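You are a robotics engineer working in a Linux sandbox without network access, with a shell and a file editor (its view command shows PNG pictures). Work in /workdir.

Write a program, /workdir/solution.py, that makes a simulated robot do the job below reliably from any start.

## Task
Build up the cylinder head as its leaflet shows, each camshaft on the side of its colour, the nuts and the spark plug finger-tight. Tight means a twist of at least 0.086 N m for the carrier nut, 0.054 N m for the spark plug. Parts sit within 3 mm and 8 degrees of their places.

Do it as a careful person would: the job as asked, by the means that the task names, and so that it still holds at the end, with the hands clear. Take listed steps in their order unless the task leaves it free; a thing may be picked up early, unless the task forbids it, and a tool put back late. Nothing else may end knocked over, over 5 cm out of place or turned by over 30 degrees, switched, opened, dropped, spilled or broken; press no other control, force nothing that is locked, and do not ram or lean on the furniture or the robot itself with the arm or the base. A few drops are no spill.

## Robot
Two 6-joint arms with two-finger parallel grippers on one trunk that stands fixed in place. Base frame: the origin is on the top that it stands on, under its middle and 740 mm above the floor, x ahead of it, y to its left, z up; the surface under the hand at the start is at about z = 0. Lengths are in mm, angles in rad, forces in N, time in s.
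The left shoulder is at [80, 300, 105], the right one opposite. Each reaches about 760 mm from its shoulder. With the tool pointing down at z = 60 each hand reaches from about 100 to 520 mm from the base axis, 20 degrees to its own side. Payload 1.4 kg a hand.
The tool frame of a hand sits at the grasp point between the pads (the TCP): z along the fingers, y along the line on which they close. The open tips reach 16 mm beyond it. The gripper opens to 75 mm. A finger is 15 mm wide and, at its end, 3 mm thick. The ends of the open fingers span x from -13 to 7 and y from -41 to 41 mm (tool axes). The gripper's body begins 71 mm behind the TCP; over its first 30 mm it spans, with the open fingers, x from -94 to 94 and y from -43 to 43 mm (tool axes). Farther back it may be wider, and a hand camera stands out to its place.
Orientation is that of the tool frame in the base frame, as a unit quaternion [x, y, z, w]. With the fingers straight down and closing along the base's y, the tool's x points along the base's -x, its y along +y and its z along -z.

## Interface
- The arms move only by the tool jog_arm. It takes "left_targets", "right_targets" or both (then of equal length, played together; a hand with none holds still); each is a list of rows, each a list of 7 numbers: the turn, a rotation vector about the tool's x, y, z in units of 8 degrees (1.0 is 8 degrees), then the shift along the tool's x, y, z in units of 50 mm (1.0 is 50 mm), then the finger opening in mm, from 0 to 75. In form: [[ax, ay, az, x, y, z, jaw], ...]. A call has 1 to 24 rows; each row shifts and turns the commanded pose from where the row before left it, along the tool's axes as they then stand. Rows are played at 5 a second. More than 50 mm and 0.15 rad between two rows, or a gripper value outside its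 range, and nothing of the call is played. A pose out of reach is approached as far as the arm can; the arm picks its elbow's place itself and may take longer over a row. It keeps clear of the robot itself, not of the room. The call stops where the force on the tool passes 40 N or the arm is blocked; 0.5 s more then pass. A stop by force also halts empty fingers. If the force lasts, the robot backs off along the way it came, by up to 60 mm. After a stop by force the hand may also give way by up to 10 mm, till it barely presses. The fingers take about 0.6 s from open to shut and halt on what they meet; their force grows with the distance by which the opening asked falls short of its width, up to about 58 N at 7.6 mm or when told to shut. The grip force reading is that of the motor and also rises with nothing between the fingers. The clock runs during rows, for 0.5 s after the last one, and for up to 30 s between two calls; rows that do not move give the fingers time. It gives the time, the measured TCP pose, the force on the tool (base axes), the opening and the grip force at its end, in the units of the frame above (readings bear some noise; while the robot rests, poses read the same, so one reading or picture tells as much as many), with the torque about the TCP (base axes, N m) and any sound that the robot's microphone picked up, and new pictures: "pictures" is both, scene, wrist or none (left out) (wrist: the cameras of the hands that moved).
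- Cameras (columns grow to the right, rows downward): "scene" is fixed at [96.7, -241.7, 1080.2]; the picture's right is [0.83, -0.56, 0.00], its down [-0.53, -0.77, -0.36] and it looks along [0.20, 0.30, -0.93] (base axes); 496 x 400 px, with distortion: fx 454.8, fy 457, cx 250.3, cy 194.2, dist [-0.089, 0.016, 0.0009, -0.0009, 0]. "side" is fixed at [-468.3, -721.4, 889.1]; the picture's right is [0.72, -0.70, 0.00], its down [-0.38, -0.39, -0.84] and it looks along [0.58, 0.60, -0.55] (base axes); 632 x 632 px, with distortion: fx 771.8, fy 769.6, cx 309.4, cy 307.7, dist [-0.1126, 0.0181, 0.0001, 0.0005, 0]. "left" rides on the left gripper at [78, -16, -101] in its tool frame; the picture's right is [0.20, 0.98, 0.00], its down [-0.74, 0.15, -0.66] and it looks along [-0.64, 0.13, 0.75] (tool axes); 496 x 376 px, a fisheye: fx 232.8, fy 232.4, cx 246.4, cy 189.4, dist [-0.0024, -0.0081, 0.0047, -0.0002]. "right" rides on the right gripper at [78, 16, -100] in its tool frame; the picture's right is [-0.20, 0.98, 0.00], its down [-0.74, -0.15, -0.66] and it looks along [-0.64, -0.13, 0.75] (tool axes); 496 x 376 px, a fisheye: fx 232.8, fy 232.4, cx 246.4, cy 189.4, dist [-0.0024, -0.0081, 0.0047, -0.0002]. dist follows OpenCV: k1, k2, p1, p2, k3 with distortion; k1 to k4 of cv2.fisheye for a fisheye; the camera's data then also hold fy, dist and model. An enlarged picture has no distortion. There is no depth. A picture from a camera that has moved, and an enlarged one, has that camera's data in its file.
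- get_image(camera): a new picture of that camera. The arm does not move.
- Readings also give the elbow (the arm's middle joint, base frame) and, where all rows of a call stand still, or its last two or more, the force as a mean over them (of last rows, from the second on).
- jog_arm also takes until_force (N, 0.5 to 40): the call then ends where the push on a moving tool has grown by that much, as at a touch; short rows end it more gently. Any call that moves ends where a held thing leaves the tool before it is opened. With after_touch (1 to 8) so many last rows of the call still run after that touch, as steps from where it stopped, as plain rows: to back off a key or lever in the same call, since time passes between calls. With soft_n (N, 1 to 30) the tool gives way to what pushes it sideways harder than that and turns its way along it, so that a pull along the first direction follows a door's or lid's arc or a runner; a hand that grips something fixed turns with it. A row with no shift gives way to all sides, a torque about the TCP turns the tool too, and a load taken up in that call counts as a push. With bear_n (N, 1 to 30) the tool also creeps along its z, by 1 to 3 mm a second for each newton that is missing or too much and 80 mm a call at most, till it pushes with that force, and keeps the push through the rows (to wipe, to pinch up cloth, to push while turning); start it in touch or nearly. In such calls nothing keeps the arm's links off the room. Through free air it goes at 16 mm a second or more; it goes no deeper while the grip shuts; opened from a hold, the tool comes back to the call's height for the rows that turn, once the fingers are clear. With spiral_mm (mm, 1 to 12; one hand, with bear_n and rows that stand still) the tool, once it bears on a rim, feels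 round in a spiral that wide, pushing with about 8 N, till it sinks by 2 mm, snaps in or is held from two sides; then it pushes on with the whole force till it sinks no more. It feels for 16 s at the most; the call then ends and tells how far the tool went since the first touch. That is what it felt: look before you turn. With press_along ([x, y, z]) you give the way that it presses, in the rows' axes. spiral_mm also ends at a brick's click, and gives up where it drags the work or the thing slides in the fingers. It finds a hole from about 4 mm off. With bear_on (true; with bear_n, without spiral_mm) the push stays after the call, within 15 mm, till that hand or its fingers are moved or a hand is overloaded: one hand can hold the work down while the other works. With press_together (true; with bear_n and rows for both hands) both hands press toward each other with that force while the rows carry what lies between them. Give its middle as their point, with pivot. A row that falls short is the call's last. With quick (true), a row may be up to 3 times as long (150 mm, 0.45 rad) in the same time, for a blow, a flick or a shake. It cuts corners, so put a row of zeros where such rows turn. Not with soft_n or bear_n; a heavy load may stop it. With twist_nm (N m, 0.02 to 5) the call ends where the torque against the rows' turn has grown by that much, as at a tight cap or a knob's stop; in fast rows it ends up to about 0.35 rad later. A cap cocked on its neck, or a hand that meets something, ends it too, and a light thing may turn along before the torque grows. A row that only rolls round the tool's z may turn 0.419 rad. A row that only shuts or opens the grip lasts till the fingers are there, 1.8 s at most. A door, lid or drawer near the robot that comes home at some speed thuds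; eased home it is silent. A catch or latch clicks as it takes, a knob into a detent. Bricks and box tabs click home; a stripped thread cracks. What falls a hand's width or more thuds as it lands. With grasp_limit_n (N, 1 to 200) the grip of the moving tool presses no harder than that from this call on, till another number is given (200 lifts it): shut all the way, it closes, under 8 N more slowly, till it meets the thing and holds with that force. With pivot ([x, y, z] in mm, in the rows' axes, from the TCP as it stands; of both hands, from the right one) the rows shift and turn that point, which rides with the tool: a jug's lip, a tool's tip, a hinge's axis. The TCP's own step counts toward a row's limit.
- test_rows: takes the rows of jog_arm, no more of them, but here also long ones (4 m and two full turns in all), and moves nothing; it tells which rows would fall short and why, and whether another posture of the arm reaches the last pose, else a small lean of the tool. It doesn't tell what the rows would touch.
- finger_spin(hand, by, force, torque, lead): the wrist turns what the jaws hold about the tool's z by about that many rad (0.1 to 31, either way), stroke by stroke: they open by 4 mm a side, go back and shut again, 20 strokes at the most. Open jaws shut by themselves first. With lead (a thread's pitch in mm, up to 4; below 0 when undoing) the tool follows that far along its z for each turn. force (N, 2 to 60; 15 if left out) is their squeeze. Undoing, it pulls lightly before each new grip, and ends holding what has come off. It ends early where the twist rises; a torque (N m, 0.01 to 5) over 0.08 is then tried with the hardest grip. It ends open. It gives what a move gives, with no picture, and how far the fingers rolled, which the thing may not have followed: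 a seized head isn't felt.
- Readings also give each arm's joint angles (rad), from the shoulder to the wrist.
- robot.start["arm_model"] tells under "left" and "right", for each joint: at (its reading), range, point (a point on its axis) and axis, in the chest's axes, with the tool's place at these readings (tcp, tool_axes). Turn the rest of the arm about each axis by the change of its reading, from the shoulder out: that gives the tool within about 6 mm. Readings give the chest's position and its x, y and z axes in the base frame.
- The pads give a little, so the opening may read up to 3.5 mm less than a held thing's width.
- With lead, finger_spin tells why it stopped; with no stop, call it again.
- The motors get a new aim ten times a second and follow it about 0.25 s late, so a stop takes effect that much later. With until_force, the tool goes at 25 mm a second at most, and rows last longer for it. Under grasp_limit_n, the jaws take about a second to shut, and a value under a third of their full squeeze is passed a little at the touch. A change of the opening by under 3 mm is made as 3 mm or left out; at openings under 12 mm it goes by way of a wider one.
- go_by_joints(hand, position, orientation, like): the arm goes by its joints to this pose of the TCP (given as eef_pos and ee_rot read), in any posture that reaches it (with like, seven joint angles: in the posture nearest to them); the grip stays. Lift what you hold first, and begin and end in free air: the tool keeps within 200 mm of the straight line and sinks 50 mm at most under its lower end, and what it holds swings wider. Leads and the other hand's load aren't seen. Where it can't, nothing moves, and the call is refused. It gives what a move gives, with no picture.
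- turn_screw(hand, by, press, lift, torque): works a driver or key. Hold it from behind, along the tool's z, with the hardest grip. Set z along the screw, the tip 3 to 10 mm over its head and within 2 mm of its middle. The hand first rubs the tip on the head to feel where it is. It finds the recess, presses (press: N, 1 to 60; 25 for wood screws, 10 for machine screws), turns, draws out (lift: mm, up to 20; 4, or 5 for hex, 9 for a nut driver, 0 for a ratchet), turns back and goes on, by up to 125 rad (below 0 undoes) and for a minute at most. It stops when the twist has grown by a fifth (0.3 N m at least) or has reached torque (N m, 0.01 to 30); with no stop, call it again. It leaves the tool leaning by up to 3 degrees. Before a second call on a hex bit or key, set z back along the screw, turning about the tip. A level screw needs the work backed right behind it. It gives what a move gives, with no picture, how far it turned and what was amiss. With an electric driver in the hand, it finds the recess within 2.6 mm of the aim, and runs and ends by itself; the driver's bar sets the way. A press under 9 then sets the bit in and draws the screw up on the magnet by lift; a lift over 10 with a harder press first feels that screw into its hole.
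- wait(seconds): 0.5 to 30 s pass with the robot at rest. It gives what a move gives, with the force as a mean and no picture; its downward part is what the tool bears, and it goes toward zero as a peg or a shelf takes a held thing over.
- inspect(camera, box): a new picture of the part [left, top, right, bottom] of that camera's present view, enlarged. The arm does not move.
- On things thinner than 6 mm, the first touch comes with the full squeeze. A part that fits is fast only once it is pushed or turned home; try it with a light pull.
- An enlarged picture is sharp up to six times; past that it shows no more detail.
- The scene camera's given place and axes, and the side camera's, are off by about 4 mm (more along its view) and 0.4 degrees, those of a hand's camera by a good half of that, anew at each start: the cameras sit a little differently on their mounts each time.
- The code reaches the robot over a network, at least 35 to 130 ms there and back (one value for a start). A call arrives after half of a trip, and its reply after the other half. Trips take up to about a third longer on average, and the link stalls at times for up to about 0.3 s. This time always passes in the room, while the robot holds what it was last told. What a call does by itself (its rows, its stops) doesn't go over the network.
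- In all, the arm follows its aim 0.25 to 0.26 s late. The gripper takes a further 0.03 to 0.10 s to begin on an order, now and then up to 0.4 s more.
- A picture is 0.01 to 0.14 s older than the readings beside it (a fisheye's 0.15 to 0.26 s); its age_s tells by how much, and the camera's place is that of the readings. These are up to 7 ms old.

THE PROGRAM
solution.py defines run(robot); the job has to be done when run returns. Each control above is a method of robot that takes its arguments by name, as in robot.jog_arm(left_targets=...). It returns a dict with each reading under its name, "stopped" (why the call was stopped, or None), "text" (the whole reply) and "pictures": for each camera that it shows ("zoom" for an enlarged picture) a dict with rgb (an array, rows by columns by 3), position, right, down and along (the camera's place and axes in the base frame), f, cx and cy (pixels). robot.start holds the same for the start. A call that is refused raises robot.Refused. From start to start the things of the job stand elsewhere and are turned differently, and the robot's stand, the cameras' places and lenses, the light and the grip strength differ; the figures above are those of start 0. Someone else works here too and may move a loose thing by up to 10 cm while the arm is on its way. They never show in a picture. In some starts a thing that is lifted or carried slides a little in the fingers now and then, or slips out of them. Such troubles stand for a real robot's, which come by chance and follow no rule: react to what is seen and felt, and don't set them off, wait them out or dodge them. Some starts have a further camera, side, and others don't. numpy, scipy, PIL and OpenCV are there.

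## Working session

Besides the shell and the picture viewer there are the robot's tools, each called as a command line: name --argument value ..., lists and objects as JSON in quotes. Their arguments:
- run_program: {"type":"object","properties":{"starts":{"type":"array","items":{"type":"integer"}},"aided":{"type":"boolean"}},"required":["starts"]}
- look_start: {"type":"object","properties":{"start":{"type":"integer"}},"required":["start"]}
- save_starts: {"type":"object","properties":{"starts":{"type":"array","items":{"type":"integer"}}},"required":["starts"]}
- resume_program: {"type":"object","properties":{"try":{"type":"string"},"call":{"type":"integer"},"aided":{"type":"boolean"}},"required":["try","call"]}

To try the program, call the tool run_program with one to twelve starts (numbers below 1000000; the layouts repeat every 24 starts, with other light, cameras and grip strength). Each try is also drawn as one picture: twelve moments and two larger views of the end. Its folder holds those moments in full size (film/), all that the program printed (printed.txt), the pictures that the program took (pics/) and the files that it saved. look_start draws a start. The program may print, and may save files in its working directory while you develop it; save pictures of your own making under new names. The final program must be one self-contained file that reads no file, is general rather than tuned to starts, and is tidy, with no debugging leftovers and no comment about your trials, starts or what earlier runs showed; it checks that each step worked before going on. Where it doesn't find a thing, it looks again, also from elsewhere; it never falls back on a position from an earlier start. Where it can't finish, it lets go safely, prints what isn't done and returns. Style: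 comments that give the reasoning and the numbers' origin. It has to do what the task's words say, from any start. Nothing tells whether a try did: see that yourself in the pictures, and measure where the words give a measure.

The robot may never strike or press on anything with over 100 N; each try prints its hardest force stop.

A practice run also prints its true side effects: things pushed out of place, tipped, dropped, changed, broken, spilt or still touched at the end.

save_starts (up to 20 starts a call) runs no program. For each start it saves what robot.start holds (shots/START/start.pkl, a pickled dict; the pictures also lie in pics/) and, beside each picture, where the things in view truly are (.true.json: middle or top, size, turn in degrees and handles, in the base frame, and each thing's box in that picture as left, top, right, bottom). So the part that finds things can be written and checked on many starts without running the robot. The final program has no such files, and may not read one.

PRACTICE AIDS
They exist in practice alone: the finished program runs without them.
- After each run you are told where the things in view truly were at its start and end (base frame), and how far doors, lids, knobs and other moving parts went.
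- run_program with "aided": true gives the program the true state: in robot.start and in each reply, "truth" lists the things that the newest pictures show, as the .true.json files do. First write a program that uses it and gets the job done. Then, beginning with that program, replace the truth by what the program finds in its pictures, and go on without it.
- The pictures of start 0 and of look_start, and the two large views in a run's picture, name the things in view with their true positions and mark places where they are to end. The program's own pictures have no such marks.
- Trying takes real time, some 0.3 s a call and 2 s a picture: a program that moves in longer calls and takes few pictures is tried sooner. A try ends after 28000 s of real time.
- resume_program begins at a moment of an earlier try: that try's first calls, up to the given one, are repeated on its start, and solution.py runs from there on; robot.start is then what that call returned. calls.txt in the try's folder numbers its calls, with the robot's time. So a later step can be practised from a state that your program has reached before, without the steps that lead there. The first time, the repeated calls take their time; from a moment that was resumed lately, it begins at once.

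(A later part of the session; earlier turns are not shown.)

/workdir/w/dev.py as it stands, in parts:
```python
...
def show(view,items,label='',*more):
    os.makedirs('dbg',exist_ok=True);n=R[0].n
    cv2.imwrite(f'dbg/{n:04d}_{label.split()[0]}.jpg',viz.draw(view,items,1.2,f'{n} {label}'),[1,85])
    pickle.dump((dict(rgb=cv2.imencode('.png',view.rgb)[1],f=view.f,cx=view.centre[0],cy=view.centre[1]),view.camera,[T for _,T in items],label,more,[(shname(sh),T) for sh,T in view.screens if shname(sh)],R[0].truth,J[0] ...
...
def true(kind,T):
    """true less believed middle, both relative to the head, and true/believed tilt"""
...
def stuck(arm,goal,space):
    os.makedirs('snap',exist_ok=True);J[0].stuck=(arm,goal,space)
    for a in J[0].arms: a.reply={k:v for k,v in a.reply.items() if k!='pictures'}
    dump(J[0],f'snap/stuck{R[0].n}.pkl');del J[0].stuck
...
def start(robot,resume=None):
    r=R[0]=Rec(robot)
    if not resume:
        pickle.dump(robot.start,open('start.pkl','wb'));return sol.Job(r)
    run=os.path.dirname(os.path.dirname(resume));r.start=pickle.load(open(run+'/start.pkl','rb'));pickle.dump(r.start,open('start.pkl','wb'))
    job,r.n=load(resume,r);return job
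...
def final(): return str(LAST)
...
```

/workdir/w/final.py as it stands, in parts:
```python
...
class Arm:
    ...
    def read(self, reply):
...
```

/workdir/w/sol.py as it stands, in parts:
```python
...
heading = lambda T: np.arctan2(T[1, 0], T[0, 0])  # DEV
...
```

View /workdir/runs/055_start137/film.png

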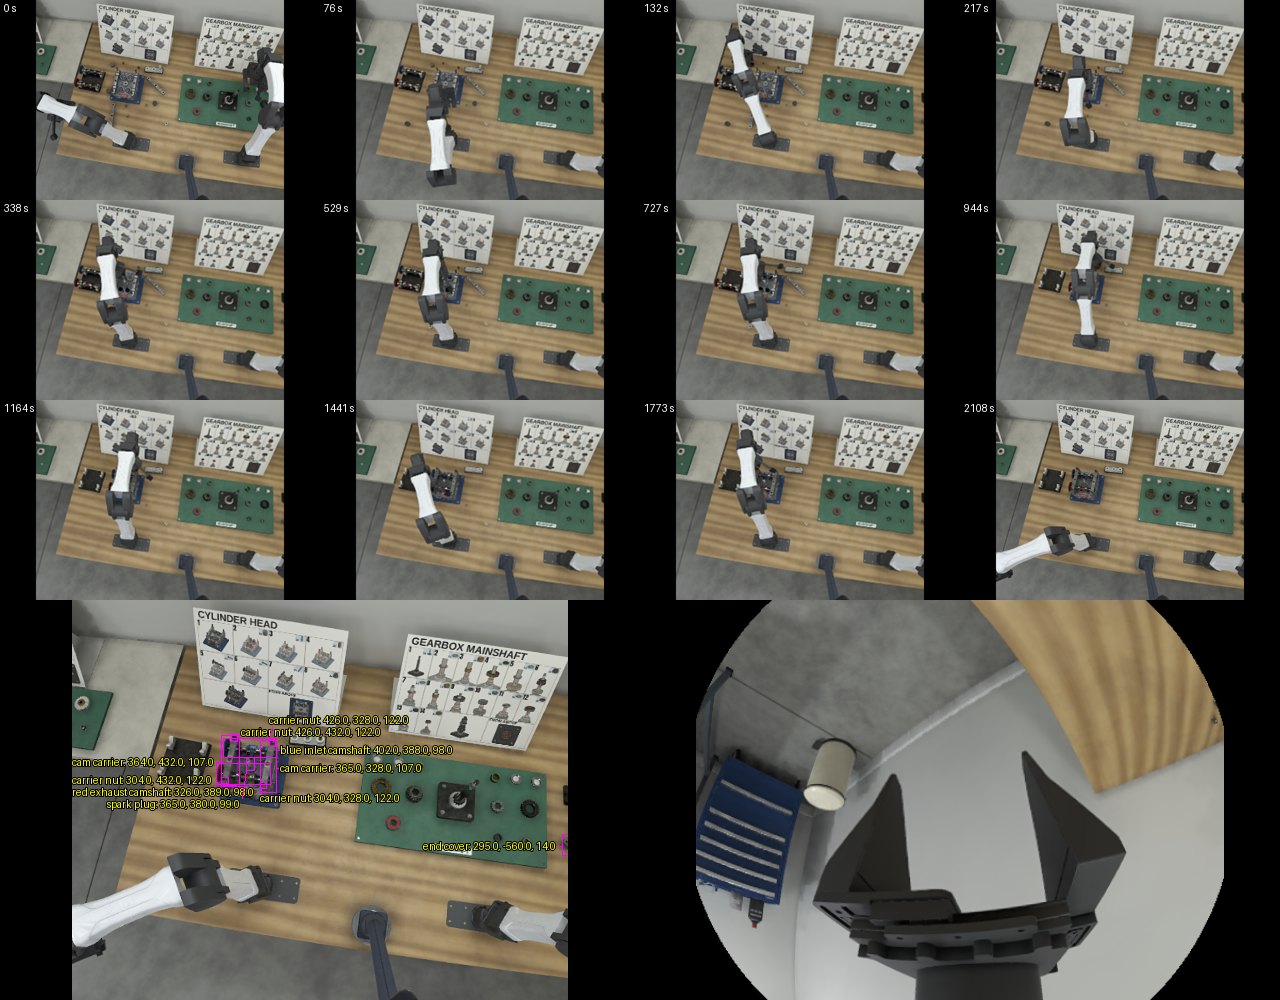

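```bash
cd /workdir; cat src/00_head.py src/20_shape.py src/25_models.py
```

```text
"""Build up the cylinder head: tappets, spark plug, dowels, camshafts, carriers and nuts, in that order.

Everything is found by fitting models of the things to the edges in enlarged pictures. The fixed
camera finds the head and most parts; the hands' cameras find the rest, and measure each part
before it is taken, in the fingers, and in its seat. The arms read several millimetres and degrees
wrong, so each is first calibrated on the head, and every aim is corrected by a fresh look at it.

The job is a loop: from what is known to lie where, make the next move toward filling the next
seat. So a part that was moved, dropped or badly seated is simply sought and taken again.

Lengths are in mm and angles in rad, unless a name or comment says degrees. Poses are 4 x 4 matrices.
"""
import itertools
import math
from collections import Counter
from contextlib import suppress
from functools import cached_property, lru_cache

import cv2
import numpy as np
from scipy.optimize import least_squares
from scipy.spatial import ConvexHull
from scipy.spatial.transform import Rotation

# ---------------------------------------------------------------------------
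# Shapes: the edges that a camera sees of a thing, and convex solids that
# serve both to hide edges and to keep the hand clear of it.
# ---------------------------------------------------------------------------
def polygon(radius, sides, turn=0.0):
    a = turn + np.arange(sides) * 2 * np.pi / sides
    return radius * np.c_[np.cos(a), np.sin(a)]


class Solid:
    """The convex hull of some corners."""

    def __init__(self, corners):
        self.corners = np.asarray(corners, float)
        hull = ConvexHull(self.corners)
        planes = np.unique(hull.equations.round(6), axis=0)
        self.normals, self.offsets = planes[:, :3], planes[:, 3]
        self.triangles = self.corners[hull.simplices]
        self.low, self.high = self.corners.min(axis=0), self.corners.max(axis=0)

    def skin(self, spacing):
        """Points all over the surface, no farther apart than spacing."""
        points = []
        for a, b, c in self.triangles:
            n = int(np.ceil(max(norm(b - a), norm(c - a), norm(c - b)) / spacing))
            i, j = np.tril_indices(n + 1)
            points.append(a + np.outer(i / n, b - a) + np.outer(j / n, c - b))
        return np.vstack(points)

    def distance(self, points):
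        """How far points lie outside (a lower bound beyond corners); < 0 inside."""
        return (points @ self.normals.T + self.offsets).max(axis=1)

    def hides(self, eye, points, grow):
        """Whether the solid, grown by so much, stands between eye and points."""
        start = self.normals @ eye + self.offsets - grow
        slope = (points - eye) @ self.normals.T
        at = -start / np.where(np.abs(slope) < 1e-9, 1e-9, slope)
        enter = np.where(slope < 0, at, 0).max(axis=1)
        leave = np.where(slope >= 0, at, 1).min(axis=1)
        return np.maximum(enter, 0) < np.minimum(leave, 1)


class Shape:
    """Edge samples (points with tangents), round walls and solids of one thing."""

    def __init__(self, spacing):
        self.spacing = spacing
        self.points, self.tangents = np.zeros((0, 3)), np.zeros((0, 3))
        self.walls, self.solids = [], []

    def _add(self, points, tangents):
        self.points = np.vstack([self.points, points])
        self.tangents = np.vstack([self.tangents, np.broadcast_to(tangents, points.shape)])

    def _fractions(self, length, least=1):
        n = max(least, int(round(round(length, 0) / self.spacing)))
        return (np.arange(n)[:, None] + 0.5) / n

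    def line(self, *corners):
        for a, b in zip(np.array(corners[:-1], float), np.array(corners[1:], float)):
            self._add(a + (b - a) * self._fractions(norm(b - a)), unit(b - a))

    def arc(self, T, radius, start=0.0, end=2 * np.pi):
        """Part of a circle round the z axis of T."""
        a = start + (end - start) * self._fractions(radius * (end - start), 4)
        x, y = T[:3, 0], T[:3, 1]
        self._add(T[:3, 3] + radius * (np.cos(a) * x + np.sin(a) * y), np.cos(a) * y - np.sin(a) * x)

    def box(self, low, high):
        self.solids.append(Solid([(x, y, z) for x in (low[0], high[0]) for y in (low[1], high[1])
                                  for z in (low[2], high[2])]))

    def prism(self, T, radius, z0, z1, sides=12):
        self.solids.append(Solid(apply(T, [(x, y, z) for x, y in polygon(radius, sides) for z in (z0, z1)])))

    def cylinder(self, T, radius, z0, z1, rims=(True, True)):
        """A cylinder round the z axis of T: its rims, its outline and its solid."""
        for z, shown in zip((z0, z1), rims):
            if shown:
                self.arc(T @ shift(z=z), radius)
        heights = z0 + (z1 - z0) * self._fractions(z1 - z0)
        self.walls.append((T[:3, 3] + heights * T[:3, 2], T[:3, 2], radius))
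        self.prism(T, radius, z0, z1, 16)

    def extrusion(self, T, outline, z0, z1, uprights=True):
        """A convex outline (x, y) drawn out along the z axis of T."""
        low, high = (apply(T, [(x, y, z) for x, y in outline]) for z in (z0, z1))
        for rim in (low, high):
            self.line(*rim, rim[0])
        for ends in zip(low, high) if uprights else ():
            self.line(*ends)
        self.solids.append(Solid([*low, *high]))

    def joined(self, other, T):
        """A new shape: this one, and fixed to it another, less the outlines of its round walls."""
        s = Shape(self.spacing)
        s._add(self.points, self.tangents)
        s._add(apply(T, other.points), other.tangents @ T[:3, :3].T)
        s.walls, s.solids = self.walls, self.solids + [Solid(apply(T, solid.corners)) for solid in other.solids]
        return s

    def edges(self, eye):
        """The samples that can be seen from eye, given in the shape's own frame."""
        points, tangents = [self.points], [self.tangents]
        for middles, axis, radius in self.walls:
            out = eye - middles[0]
            out -= axis * (out @ axis)
            if norm(out) > 1.5 * radius:
                c = radius / norm(out)
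                across = np.sqrt(1 - c * c) * np.cross(axis, unit(out))
                for side in (-1, 1):
                    points.append(middles + radius * (c * unit(out) + side * across))
                    tangents.append(np.broadcast_to(axis, middles.shape))
        points, tangents = np.vstack(points), np.vstack(tangents)
        seen = ~self.hides(eye, points, -0.25)
        return points[seen], tangents[seen]

    def hides(self, eye, points, grow):
        hidden = np.zeros(len(points), bool)
        middle, radius = self.ball
        along = np.maximum(unit(points - eye) @ (middle - eye), 0)
        if (norm(middle - eye) ** 2 - along ** 2 < (radius + abs(grow)) ** 2).any():
            for solid in self.solids:
                hidden |= solid.hides(eye, points, grow)
        return hidden

    def distance(self, points):
        return np.min([solid.distance(points) for solid in self.solids], axis=0)

    @cached_property
    def corners(self):
        return np.vstack([solid.corners for solid in self.solids])

    @cached_property
    def ball(self):
        middle = (self.corners.min(axis=0) + self.corners.max(axis=0)) / 2
        return middle, norm(self.corners - middle).max()

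    @cached_property
    def skin(self):
        """Points over the outer surface, about 1.5 spacings apart."""
        points = np.vstack([solid.skin(self.spacing) for solid in self.solids])
        points = points[self.distance(points) > -0.3]
        points = points[np.argsort(-points[:, 2])]          # of each cell the highest is kept
        cells = np.floor(points / (1.5 * self.spacing)).astype(int)
        return np.vstack([self.corners, points[np.unique(cells, axis=0, return_index=True)[1]]])



def unhidden(screens, eye, points, grow=1.0):
    """Which points an eye sees past some (shape, pose) pairs."""
    seen = np.ones(len(points), bool)
    for shape, T in screens:
        back = inv(T)
        seen &= ~shape.hides(apply(back, eye), apply(back, points), grow)
    return seen

# ---------------------------------------------------------------------------
# The kit, measured from enlarged pictures. The head's frame lies on the table
# under the spark plug, x toward the INLET label, y toward the sprockets.
# ---------------------------------------------------------------------------
PLATE_HALF, PLATE_TOP, DECK_TOP = 88.0, 10.0, 60.0
VALVE_X, VALVE_Y, GUIDE_TOP, VALVE_TOP = 38.0, 19.0, 75.0, 79.3
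BOSS_TOP = 73.0
WALL_Y, WALL_TOP = 52.0, 98.0
STUD_X, STUD_TOP = 61.0, 129.0
LOBE_BASE, LOBE_NOSE, LOBE_RISE = 13.55, 6.05, 13.9     # two radii, and how far their centres are apart
SIGNS = (-1, 1)


def head_shape():
    s = Shape(3.0)
    s.solids.append(Solid([(a * x, b * y, z) for a in SIGNS for b in SIGNS for z in (0, PLATE_TOP)
                           for x, y in ((PLATE_HALF, 82), (82, PLATE_HALF))]))
    s.box((-73, -62, 0), (73, 62, DECK_TOP))
    s.cylinder(np.eye(4), 12.8, DECK_TOP, BOSS_TOP, (False, True))
    s.arc(shift(z=BOSS_TOP), 5.3)
    saddle = 10.35
    for a in SIGNS:
        s.line((a * PLATE_HALF, -78, 9.4), (a * PLATE_HALF, 78, 9.4))
        s.line((-78, a * PLATE_HALF, 9.4), (78, a * PLATE_HALF, 9.4))
        s.line(*[(a * x, y, DECK_TOP) for x, y in ((59, -25), (59, 25), (71, 25), (71, -25), (59, -25))])
        y0, y1 = a * WALL_Y - 8, a * WALL_Y + 8
        s.arc(shift(0, a * WALL_Y, WALL_TOP), 5.45)
        s.box((-71, y0, DECK_TOP), (71, y1, WALL_TOP - saddle))
        for x0, x1 in ((-71, -VALVE_X - saddle), (saddle - VALVE_X, VALVE_X - saddle), (VALVE_X + saddle, 71)):
            s.box((x0, y0, DECK_TOP), (x1, y1, WALL_TOP))
            s.line(*[(x, y, WALL_TOP) for x, y in ((x0, y0), (x1, y0), (x1, y1), (x0, y1), (x0, y0))])
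        for b in SIGNS:
            s.prism(shift(b * 77, a * 77), 7.5, PLATE_TOP, 16, 6)
            s.cylinder(shift(b * STUD_X, a * WALL_Y), 3.85, WALL_TOP, STUD_TOP, (False, True))
            for y in (y0, y1):
                s.arc(shift(b * VALVE_X, y, WALL_TOP) @ rot_x(np.pi / 2), saddle, np.pi, 2 * np.pi)
            valve = shift(b * VALVE_X, a * VALVE_Y)
            s.cylinder(valve, 17.3, DECK_TOP, GUIDE_TOP, (False, True))
            s.arc(valve @ shift(z=GUIDE_TOP), 13.4)
            s.cylinder(valve, 9.45, VALVE_TOP - 3, VALVE_TOP, (False, True))
    return s


def tappet_shape(spacing):
    """Origin under the open end."""
    s = Shape(spacing)
    s.cylinder(np.eye(4), 13.0, 0, 21.4)
    s.arc(shift(z=22), 12.5)
    return s


def dowel_shape(spacing):
    s = Shape(spacing)
    s.cylinder(np.eye(4), 5.0, 1.0, 22.8)
    for z in (0, 24):
        s.arc(shift(z=z), 3.8)
    s.prism(np.eye(4), 3.7, 0, 24)
    return s


def nut_shape(spacing, chamfers=True):
    """Origin under the flange, two corners of the hexagon on x. Without chamfers, one rim stands for each."""
    s = Shape(spacing)
    s.arc(shift(z=11), 4.85)
    if not chamfers:
        s.cylinder(np.eye(4), 8.1, 0, 1.6)
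        s.extrusion(np.eye(4), polygon(7.4, 6), 1.6, 10.4)
        return s
    for radius, z in ((8.3, 0.3), (8.15, 1.5), (7.7, 2.0), (4.23, 10.4)):
        s.arc(shift(z=z), radius)
    s.prism(np.eye(4), 8.2, 0, 1.5, 16)
    s.extrusion(np.eye(4), polygon(7.5, 6), 2.3, 10.4)
    top = [(x, y, 11) for x, y in polygon(6.8, 6)]
    s.line(*top, top[0])
    return s


def plug_shape(spacing):
    """Origin at the end of the thread. The hexagon may stand any way, so it has no edges here."""
    s = Shape(spacing)
    s.cylinder(np.eye(4), 4.95, 0, 12.2, (True, False))
    s.cylinder(np.eye(4), 7.5, 12.2, 21.7, (True, False))
    s.prism(np.eye(4), 9.1, 21.7, 30.5)
    s.prism(np.eye(4), 5.3, 30.5, 65)
    s.cylinder(np.eye(4), 5.3, 35, 61, (False, False))
    for z in (39.75, 41.65):                     # the green ring
        s.arc(shift(z=z), 5.42)
    s.cylinder(np.eye(4), 3.0, 65.6, 72.6, (True, False))
    s.arc(shift(z=73), 2.6)
    return s


def carrier_shape(spacing):
    """Origin under the dowel hole, x along the bar."""
    s = Shape(spacing)
    length, width, top, saddle = 69.7, 7.92, 18.0, 10.4
    s.box((-length, -width, 0), (length, width, top))
    s.line(*[(a * length, b * width, top) for a, b in ((1, 1), (1, -1), (-1, -1), (-1, 1), (1, 1))])
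    for z in (0, top):
        for x, radius in ((-STUD_X, 4.65), (0, 5.55), (STUD_X, 4.65)):
            s.arc(shift(x, 0, z), radius)
    for a in SIGNS:
        for x in (VALVE_X - saddle, VALVE_X + saddle, length):
            s.line((a * x, -width, 0), (a * x, width, 0))
        for x in (9.0, 52.4):                    # where the machined pads end
            s.line(*[(a * x, b * width, z) for b, z in ((-1, 0), (-1, top), (1, top), (1, 0), (-1, 0))])
        for y in (-width, width):
            s.arc(shift(a * VALVE_X, y) @ rot_x(np.pi / 2), saddle, 0, np.pi)
            s.line((a * length, y, 0), (a * (VALVE_X + saddle), y, 0))
            s.line((0, y, 0), (a * (VALVE_X - saddle), y, 0))
    return s


def camshaft_shape(spacing, any_roll=False):
    """Origin midway between the journals, y toward the sprocket, z toward the lobes' noses.

    With any_roll it has only those edges that stay as it rolls about its axis.
    """
    s = Shape(spacing)
    axis = rot_x(-np.pi / 2) @ rot_z(-np.pi / 2)
    for radius, y0, y1 in ((8.1, -63.3, 70.3), (9.8, -60.7, -42.7), (8.4, -5.6, 5.9),
                           (12.35, 40.8, 42.5), (9.85, 43.4, 60.8), (12.35, 61.9, 63.6)):
        s.cylinder(axis, radius, y0, y1)
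    base, nose, rise = LOBE_BASE, LOBE_NOSE, LOBE_RISE
    flank = np.arccos((base - nose) / rise)
    lobe = [(base * np.cos(a), base * np.sin(a)) for a in np.linspace(flank, 2 * np.pi - flank, 14)]
    lobe += [(rise + nose * np.cos(a), nose * np.sin(a)) for a in np.linspace(-flank, flank, 7)]
    for y in (-VALVE_Y, VALVE_Y):
        s.cylinder(axis, base, y - 6, y + 6.3, (any_roll, any_roll))
        if not any_roll:
            s.extrusion(axis, lobe, y - 6, y + 6.3, uprights=False)
    s.prism(axis, 7.5, 75.4, 80.4)
    if any_roll:
        s.cylinder(axis, 24.0, 70.3, 75.4)
        return s
    s.prism(axis, 25.5, 70.3, 75.4, 26)
    for y in (70.3, 75.4):
        for a, b in polygon(14.8, 4, np.pi / 4):
            s.arc(axis @ shift(a, b, y), 3.9)
        for tooth, side in itertools.product(range(26), SIGNS):
            s.line(*apply(axis @ rot_z(np.pi / 2 + tooth * np.pi / 13), [(22.4, side * 1.9, y), (25.9, side * 0.5, y)]))
    bolt = apply(axis, [(a, b, 80.4) for a, b in polygon(6.9, 6, np.pi / 2)])
    s.line(*bolt, bolt[0])
    return s


def rectangle(half_x, half_y):
    return [(-half_x, -half_y), (half_x, -half_y), (half_x, half_y), (-half_x, half_y)]


def rack_shape(spacing):
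    """The camshafts' rest: a plate with four V-blocks."""
    s = Shape(spacing)
    s.extrusion(np.eye(4), rectangle(66, 66), 0, 6, uprights=False)
    for a, b, c in itertools.product(SIGNS, repeat=3):
        s.extrusion(shift(a * 42, b * 52) @ rot_x(np.pi / 2),
                    [(0, 6), (c * 17, 6), (c * 17, 31), (c * 11, 31), (0, 19.5)], -6, 6)
    return s


def stand_shape(spacing):
    """The spark plug's stand: two plates with three bosses."""
    s = Shape(spacing)
    s.extrusion(np.eye(4), rectangle(56, 19), 0, 6, uprights=False)
    s.extrusion(np.eye(4), rectangle(52, 15), 6, 11, uprights=False)
    for x in (-38, 0, 38):
        s.cylinder(shift(x), 11.6, 11, 23, (False, True))
        s.arc(shift(x, 0, 23), 5.4)
    return s


# The fingers are flat blades. Each row is a height (tool z), how far the blade reaches back
# there (tool x) and its thickness; the front edge stays at x = 6.6.
TIP_Z, BLADE_FRONT = 15.5, 6.6
TIPS = np.array([0, 0, TIP_Z])
BLADE = ((TIP_Z, -6.5, 2.4), (-10, -28.5, 6.9), (-31, -52, 15.5), (-46, -82, 22), (-62, -94, 23))


@lru_cache(maxsize=None)
def hand_shape(gap):
    """The gripper at an opening, in its tool frame."""
    s = Shape(1.5)
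    for side in SIGNS:
        def place(x, out, z):
            return x, side * (gap / 2 + out), z
        for rows in zip(BLADE, BLADE[1:]):
            s.solids.append(Solid([place(x, out, z) for z, back, thick in rows
                                   for x in (back, BLADE_FRONT) for out in (0, thick)]))
        s.line(place(6.7, 2.13, 14.8), place(6.7, 6.5, -8.2))
        s.line(place(6.7, 9.15, -17.2), place(6.7, 18.95, -39.2))
        s.line(place(-5, 0, TIP_Z), place(5, 0, TIP_Z))
        s.line(place(-6.7, 0, 14.8), place(-25.3, 0, -9.2))
    s.box((-96, -44, -101), (10, 44, -60))
    s.box((-80, -36, -260), (-8, 36, -101))
    return s


@lru_cache(maxsize=None)
def camera_solid(name):
    """The hand's camera and its stalk, which stand out on the tool's +x side."""
    y = -16 if name == "left" else 16
    cube = [(78 + a, y + b, -105 + c) for a in (-18, 18) for b in (-18, 18) for c in (-18, 18)]
    return Solid(cube + [(-20, b, c) for b in (-10, 10) for c in (-101, -125)])
```

```bash
cd /workdir; cat src/45_space.py src/50_calibrate.py src/75_closeup.py; sed -n 352,372p src/80_job.py
```

```text
# ---------------------------------------------------------------------------
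# Keeping clear of things, and ways through the free space.
# ---------------------------------------------------------------------------
class Thing:
    """A shape at a pose."""

    def __init__(self, shape, T):
        self.shape, self.pose = shape, T


class Space:
    """What a hand has to keep clear of: things as clouds of points, big plain ones as solids."""
    ENOUGH = 20.0                                 # clearances are not worked out beyond this

    def __init__(self, things, blocks):
        self.cloud = np.vstack([apply(t.pose, t.shape.skin) for t in things])
        self.blocks = blocks

    def near(self, point, radius=330.0):
        part = Space.__new__(Space)
        part.cloud, part.blocks = self.cloud[norm(self.cloud - point) < radius], self.blocks
        return part

    def clearance(self, solids, T):
        """The least distance from solids, given in the frame T, to anything but the table."""
        corners = np.vstack([solid.corners for solid in solids])
        world = apply(T, corners)
        least = min([self.ENOUGH] + [block.distance(world).min() for block in self.blocks])
        points = self.cloud[self.cloud[:, 2] > world[:, 2].min() - least]
        points = apply(inv(T), points)
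        points = points[((points > corners.min(axis=0) - least) & (points < corners.max(axis=0) + least)).all(axis=1)]
        for solid in solids:
            close = points[((points > solid.low - least) & (points < solid.high + least)).all(axis=1)]
            if len(close):
                least = min(least, solid.distance(close).min())
        return least


def hand_solids(arm, gap):
    return hand_shape(round(gap)).solids + [camera_solid(arm.name)]


def lowest(solids, T):
    return min(apply(T, solid.corners)[:, 2].min() for solid in solids)


def moving_solids(arm):
    """The hand and what it holds, in the tool frame."""
    solids = hand_solids(arm, max(arm.gap, arm.jaw))
    if arm.part:
        solids = solids + [Solid(apply(arm.hold, arm.part.shape.corners))]
    return solids


def leant(arm, T, most=70 * DEG, margin=JOINT_MARGIN):
    """Joints for a pose, the tool leaning outward about its tips as far as the reach demands; None past most."""
    tips = apply(T, TIPS)
    frame = shift(*tips) @ rot_z(arm.azimuth(tips))
    for lean in np.arange(0, most + 1e-6, 2.5 * DEG):
        q = arm.joints_for(frame @ rot_y(-lean) @ inv(frame) @ T, margin)
        if q is not None:
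            return q
    return None


def raised(arm, T, rise, back=0.0, spare=0.0, empty=True):
    """A pose raised and drawn back, or None. After the first 10 mm the tool may lean by 0.6 degrees a millimetre.

    Empty fingers rise in the plane of their pads, so as not to rub what lies between them.
    """
    up = unit(EZ - empty * T[2, 1] * T[:3, 1])
    q = leant(arm, shift(*up * rise) @ T @ shift(z=-back), 0.6 * DEG * max(rise + back - 10, 0) + spare,
              JOINT_MARGIN + 0.02 * (rise > 14))
    return None if q is None else arm.pose_at(q)


def lifted(arm, T, rise, reaches=(0, np.inf)):
    """Joints for a pose raised by so much, and on the way drawn in or out to between two reaches."""
    azimuth, reach = arm.azimuth(T[:3, 3]), arm.reach(T[:3, 3])
    reach += np.clip(np.clip(reach, *reaches) - reach, -1.5 * rise, 1.5 * rise)
    # Close to its foot the arm cannot fold up far enough, so the hand has to move out a little.
    for out in [reach, *np.arange(reach + 10, min(reach + rise, 230), 10)]:
        if (q := leant(arm, pose(T[:3, :3], arm.around(azimuth, out, T[2, 3] + rise)))) is not None:
            return q
    return None


def joint_lines(arm, marks, step):
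    """Rows through some sets of joints, the first left out, so that the tool goes at most step mm in each."""
    rows = []
    for a, b in zip(marks, marks[1:]):
        poses = [forward(q, arm.base) for q in np.linspace(a, b, 5)]
        steps = np.array([to_step(inv(A) @ B) for A, B in zip(poses, poses[1:])])
        n = np.ceil(4 * max(norm(steps[:, :3]).max() / step, norm(steps[:, 3:]).max() / (step / 280)) - 1e-3)
        rows += list(np.linspace(a, b, int(n) + 1)[1:])
    return rows


def route(arm, goal, space):
    """Rows of joints to goal: up, across and down, no higher than it takes to pass over everything."""
    solids = moving_solids(arm)

    def room(q):
        T = arm.pose_at(q)
        return min(space.clearance(solids, T), lowest(solids, T))

    def climb(q, height, reaches):
        T = arm.pose_at(q)
        rise = max(height - lowest(solids, T), 0)
        return [q] + [lifted(arm, T, z, reaches) for z in np.linspace(0, rise, math.ceil(rise / 45) + 1)[1:]]

    first, last = room(arm.q) - 1, room(goal) - 1
    # The arm trails a quick move by up to a centimetre; near its ends it goes slowly. Where
    # there is not that much room, it goes more slowly still. Close to the arm's foot the hand
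    # had best move out as it rises, or it may meet the shoulder; far out it cannot rise much.
    for pace, arch, reaches, height in itertools.product((1, 0.5, 0.2), (0, 0.3, 0.6),
                                                         ((230, np.inf), (0, np.inf), (230, 380)),
                                                         (0, 45, 75, 110, 145, 170, 200, 230)):
        up, down = climb(arm.q, height, reaches), climb(goal, height, reaches)[::-1]
        if any(q is None for q in up + down):
            continue
        # Nor can one that is tilted far sideways; but the shoulder can swing it over in an arch.
        across = [up[-1], *(q - (0, arch, 0, 0, 0, 0) for q in (up[-1], down[0]) if arch), down[0]]
        legs = ((up, min(8 * pace, first), 24), (across, 14 * pace, 36), (down, min(8 * pace, last), 20))
        if all(room(q) >= need for marks, need, _ in legs for q in joint_lines(arm, marks, 16 * max(pace, 0.5))):
            rows = [arm.q]
            for marks, _, step in legs:
                rows += joint_lines(arm, marks, step * max(pace, 0.35))
                if len(rows) > 1 and len(marks) > 1:          # each leg eases out
                    rows.insert(-1, 0.3 * rows[-2] + 0.7 * rows[-1])
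            if arm.allowed(rows[1:] or [goal]):
                return rows[1:] or [goal]
    stuck(arm, goal, space)  # DEV
    raise Trouble(f"the {arm.name} arm has no clear way")


# ---------------------------------------------------------------------------
# Calibration. The hand and its camera lie some degrees off the readings, as
# if each joint's zero were off; views of the head tell by how much.
# ---------------------------------------------------------------------------
OFFSET_SPREAD = np.array([8, 10, 10, 20, 40, 60]) * 1e-3
FOOT_SPREAD = np.array([10, 10, 6])               # takes up the fixed camera's error too
HEAD_MIDDLE = (0, 0, 75)


def find_mount(arm):
    """Place the camera in the tool frame by how it sees its own open fingers."""
    view = arm.look(apply(arm.pose, (0, 0, 2)), 58)
    view.screens = []
    # The camera's place is least sure along its view.
    guesses = [shift(*arm.camera[:3, 2] * depth) @ arm.pose for depth in range(-9, 10, 3)]
    support, T = search(view, hand_shape(round(arm.gap)), guesses, 7,
                        lambda T: doubt(T, [3, 3, 3, 1e-4, 1e-4, 1e-4]), (0, 0, 10), False, 6)[0]
    if support > 0.6:
        arm.mount = inv(T) @ arm.camera
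    return support > 0.6


def sight_head(view, tool, shape, head, sightings):
    """The head's support and pose in a view. Each earlier sighting narrows down how far off it may seem."""
    if sightings >= 2:
        return search(view, shape, [head], 8,
                      lambda T: doubt(T, [3, 3, 3, 0.015, 0.015, 0.015]), HEAD_MIDDLE, False, 6)[0]
    guesses = [tool @ shift(z=z) @ rot_z(a * DEG) @ inv(tool) @ head for a in range(-9, 10, 3) for z in (-8, 0, 8)]
    best = 0.0, head
    # At first the fixed camera's error and the wrist's together may come to 50 mm.
    for x, y in [(0, 0), *polygon(36, 7)][:1 if sightings else None]:
        best = max(best, search(view, shape, [shift(x, y) @ T for T in guesses], 25,
                                lambda T: doubt(T, [8, 8, 8, 0.05, 0.05, 0.05]), HEAD_MIDDLE, False, 6)[0],
                   key=lambda found: found[0])
        if best[0] > 0.7:
            break
    return best


def solve_offsets(arm, sightings, head):
    """Fit an arm's offsets, and its foot's place, to (link angles, head in the camera's frame) pairs."""
    # A single view is good to about 0.4 mm and 0.1 degree, the joints' play included.
    noise = np.array([0.4, 0.4, 0.4, 0.002, 0.002, 0.002])
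    spread = np.r_[OFFSET_SPREAD, FOOT_SPREAD]

    def misses(x):
        return np.concatenate([to_step(inv(forward(links + x[:6], arm.base + x[6:])) @ head
                                       @ inv(arm.mount @ seen)) / noise
                               for links, seen in sightings] + [x / spread])

    x = least_squares(misses, np.r_[arm.offsets, arm.foot - arm.base], x_scale=spread, loss="soft_l1", f_scale=2.0).x
    arm.offsets, arm.foot = x[:6], arm.base + x[6:]
    log("  resid", np.abs(misses(x)[:-9].reshape(-1, 6)).max(axis=0))  # DEV


# ---------------------------------------------------------------------------
# Close looks at one part.
# ---------------------------------------------------------------------------
def camshaft_roll(T):
    """How far a camshaft's noses are rolled away from straight up."""
    return math.atan2(-T[2, 0], T[2, 2])


def carrier_roll(T):
    """How many degrees a carrier is rolled away from lying on its nearest face."""
    return wrap(math.atan2(T[2, 1], T[2, 2]) / DEG, 90)


def best_of(view, shape, poses, covariance, reaches, count):
    """Of a row of poses, fit those that a view bears out better than their neighbours; the best (support, pose)."""
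    scores = np.array([view.support(shape, T, 0.55)[0] for T in poses])
    tops = np.flatnonzero((scores >= np.roll(scores, 1)) & (scores >= np.roll(scores, -1)))
    fits = [fit(view, shape, poses[k], covariance(poses[k]), reaches) for k in tops[np.argsort(-scores[tops])[:count]]]
    log("   best", [(round(camshaft_roll(P) / DEG), round(view.support(shape, P)[0], 2)) for P in fits]) if count > 4 else 0  # DEV
    return max(((view.support(shape, T)[0], T) for T in fits), key=lambda f: f[0])


def leanings(T, kind, turns, tips, rises):
    """A pose turned about the vertical, tipped along its length and raised, in all ways (degrees, mm)."""
    length = T[:3, int(kind is CAMSHAFT)]
    frame = shift(*apply(T, kind.middle)) @ rot_z(math.atan2(length[1], length[0]))
    return [shift(z=rise) @ frame @ rot_z(turn * DEG) @ rot_y(tip * DEG) @ inv(frame) @ T
            for turn, tip, rise in itertools.product(turns, tips, rises)]


def locate(view, kind, T, reach, askew, on_head):
    """A part within reach of where it is thought to lie, turned any way: its support and pose."""
    height = 5.0 if askew and reach > 6 else 2.0
    tilt = 0.05 if kind is CAMSHAFT or on_head and kind is not NUT else 0.005
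    # A round part shows no turn; a nut's is sought in steps, a long part's is known to a few degrees.
    turn = 0.2 if kind is NUT else 0.05 if kind.long else 1e-3

    # A camshaft may have rolled. A fallen carrier lies on one of its faces, but one end may be propped up.
    own = np.diag([0, 0, 0, 0, 0.2, 0] if kind is CAMSHAFT else [0, 0, 0, 0, 0.05 * askew, 0.05 * askew]) ** 2
    if kind is CARRIER and askew:
        T = T @ rolled(-carrier_roll(T))

    def covariance(P):
        return lying_doubt(P, kind, 4, height, tilt, turn) + own

    def best(guesses, reach, keep):
        if kind is not CAMSHAFT:
            return search(view, kind.shape, guesses, reach, covariance, kind.middle, keep=keep)[0]
        axes = search(view, CAMSHAFT_ANY_ROLL, guesses, reach, covariance, kind.middle, keep=keep)[:keep // 4]
        return max((best_of(view, kind.shape, [axis @ rot_y(a * DEG) for a in range(0, 360, 2)], covariance,
                            NARROWING[1:], 10) for _, axis in axes), key=lambda found: found[0])

    first = kind.long and reach > 6
    if kind is NUT:
        guesses = [T @ rot_z(a * DEG) for a in range(-24, 25, 12)]
    else:
        guesses = leanings(T, kind, (0, -3, 3)[:1 + 2 * first], (0, -4.5)[:1 + (first and kind is CAMSHAFT)], [0])
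    found = best(guesses, reach, 4)
    if found[0] < min(kind.least + 0.2, 0.72):
        # The hand may be farther off in height than is usual, and a long part may lean on something.
        guesses = (leanings(T, kind, (-10, -5, 0, 5, 10), (-14, -7, 0, 7, 14), (-4, 10)) if first
                   else [shift(z=z) @ P for P in guesses for z in (-6, 6)])
        if first and kind is CARRIER and askew:
            guesses += [P @ rolled(face) for P in guesses for face in (90, -90)]
        other = best(guesses, reach + 4, 12 if first else 4)
        found = other if other[0] > found[0] + 0.05 else found
    if kind is CAMSHAFT:
        # But for its sprocket it looks the same end for end. The right way round has some 0.15 more support.
        same, swapped = (best_of(view, kind.shape, [found[1] @ turn @ rot_y(a * DEG) for a in range(-14, 15, 2)],
                                 covariance, NARROWING, 2) for turn in SPINS[::12])
        log("   ends", found[0], same[0], swapped[0])  # DEV
        found = max(found, same, key=lambda f: f[0])
        found = swapped if swapped[0] > found[0] + 0.04 else found
    if kind is CARRIER and askew:
        # It looks much the same on any of its faces; but on the studs it cannot lie on its side.
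        for P in [found[1] @ rolled(face) for face in ((180,) if on_head else (90, 180, -90))]:
            P = fit(view, kind.shape, P, covariance(P), NARROWING)
            log("   faces", found[0], view.support(kind.shape, P)[0])  # DEV
            found = max(found, (view.support(kind.shape, P)[0] - 0.015, P), key=lambda f: f[0])
    return found


def locate_held(arm):
    """The held part's support, its pose in the tool frame, and the support of the pose that it had.

    Between flat pads it can only slide along them and tip about the line on which they close.
    A picture hardly tells how far off it is, so a slide straight down is believed most readily.
    """
    kind, tool = arm.part.kind, arm.pose
    expected, across = tool @ arm.hold, tool[:3, 1]
    view = arm.look(apply(expected, kind.middle), kind.radius + 10)
    view.screens = view.screens[:1]
    down = unit(across * across[2] - EZ)
    pads = pose(np.c_[np.cross(across, down), across, down], apply(tool, (0, 0, 10)))
    own = np.diag([0, 0, 0, 0, 0.01 * (kind is CAMSHAFT), 0.01 * (kind is NUT)])
    # A lobe's nose may be on either side of the middle, and a long part shows its slant well.
    aside, slant = (1.0, 0.02) if kind.long else (0.3, 0.005)

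    def covariance(sideways, tip):
        return lambda T: doubt(T, [sideways, aside, 3, slant, tip, slant], pads) + own

    slid = [shift(*down * length) @ expected for length in np.arange(-5, 10, 0.5)]
    support, T = best_of(view, kind.shape, slid, covariance(0.6, 0.015),
                         (1.5, 1.0) * bool(kind.long) + (0.8, 0.6, 0.4, 0.3), 4)
    # A small part that was pushed against the rim of its seat may have tipped a long way.
    tips = (0, -5, 5) + (-14, 14, -24, 24) * (arm.part.misses > 0 and not kind.long)
    tipped = [pads @ rot_y(a * DEG) @ inv(pads) @ expected for a in tips]
    other = search(view, kind.shape, tipped, 9, covariance(2, 0.06), kind.middle, False, 6)[0]
    log("   loose", support, other[0], to_step(inv(T) @ other[1]) * [1, 1, 1, 57, 57, 57])  # DEV
    if other[0] > support + 0.08:
        support, T = other
    if kind is CAMSHAFT:                          # the jaws may have squeezed it round
        other = best_of(view, kind.shape, [T @ rot_y(a * DEG) for a in range(-40, 41, 2)], covariance(0.6, 0.015),
                        NARROWING[1:], 4)
        log("   rolled", support, other[0], to_step(inv(T) @ other[1])[4] / DEG)  # DEV
        if other[0] > support + 0.04:
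            support, T = other
    show(view, [(kind.shape, T)], f"held {support:.2f}", kind.name, expected, tool)  # DEV
    return support, inv(tool) @ T, view.support(kind.shape, expected)[0]


def offset(part, seat):
    """A part's shift from a seat, in the seat's axes, and its angle to it."""
    rel = inv(seat) @ part.pose
    if part.kind.long:
        return rel[:3, 3], min(norm(to_step(rel @ turn)[3:]) for turn in part.kind.turns)
    return rel[:3, 3], angle_between(rel[:3, 2], EZ)
        arm = self.arm
        # The rim is from 5.3 to 12.8 mm out. The plug's tip, which meets it, stands 0.8 mm proud of the thread.
        rim = shift(*9 * unit(np.cross(EZ, hole[:3, 3] - arm.camera[:3, 3])) + 0.8 * EZ) @ hole
        arm.move(shift(z=7) @ rim @ inv(arm.hold), 6.0)
        self.register(hole[:3, 3], 62)
        arm.heave(-11 - (arm.pose @ arm.hold - rim)[2, 3])
        # The push bends the arm, and may tip the plug in the fingers.
        self.register(hole[:3, 3], 62)
        self.check_hold()
        plug = arm.pose @ arm.hold
        ray = unit(plug[:3, 3] - arm.camera[:3, 3])
        # The touch is good to 0.4 mm in height, the picture to 2 mm in depth; a flat ray lets the touch tell less.
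        slide = (rim - plug)[2, 3] * ray[2] / (ray[2] ** 2 + (0.4 / 2) ** 2)
        log("   gauge2", (rim - plug)[2, 3], slide, ray, true(PLUG, plug), true(PLUG, shift(*slide * ray) @ plug))  # DEV
        if abs(slide) < 8:
            arm.hold = inv(arm.pose) @ shift(*slide * ray) @ plug
        arm.heave(5)

    def aim(self, place):
        """Bring the held part to a pose just over the head, by what the camera sees of the head."""
        arm, kind = self.arm, self.arm.part.kind
```

```bash
cd /workdir; cat build.sh; python - <<'EOF'
import re
s=open('/workdir/w/final.py').read()
print(len(re.findall(r'\n{4,}',s)), [m.start() for m in re.finditer(r'[^\n]\n\n# -----',s)], len(re.findall(r'[ \t]+\n',s)))
for w in ('DEV','log(','show(','true(','stuck(','heading('): print(w,s.count(w))
EOF
python -m pyflakes w/final.py 2>&1 | head; python -m pycodestyle --max-line-length=120 w/final.py 2>&1 | head
```

```text
#!/bin/bash
cd /workdir; cat src/*.py > w/sol.py; grep -v '# DEV$' w/sol.py > w/final.py
1 [1081, 2809, 9887, 18752] 0
DEV 0
log( 0
show( 0
true( 0
stuck( 0
heading( 0
python3.13: No module named pyflakes
python3.13: No module named pycodestyle
```

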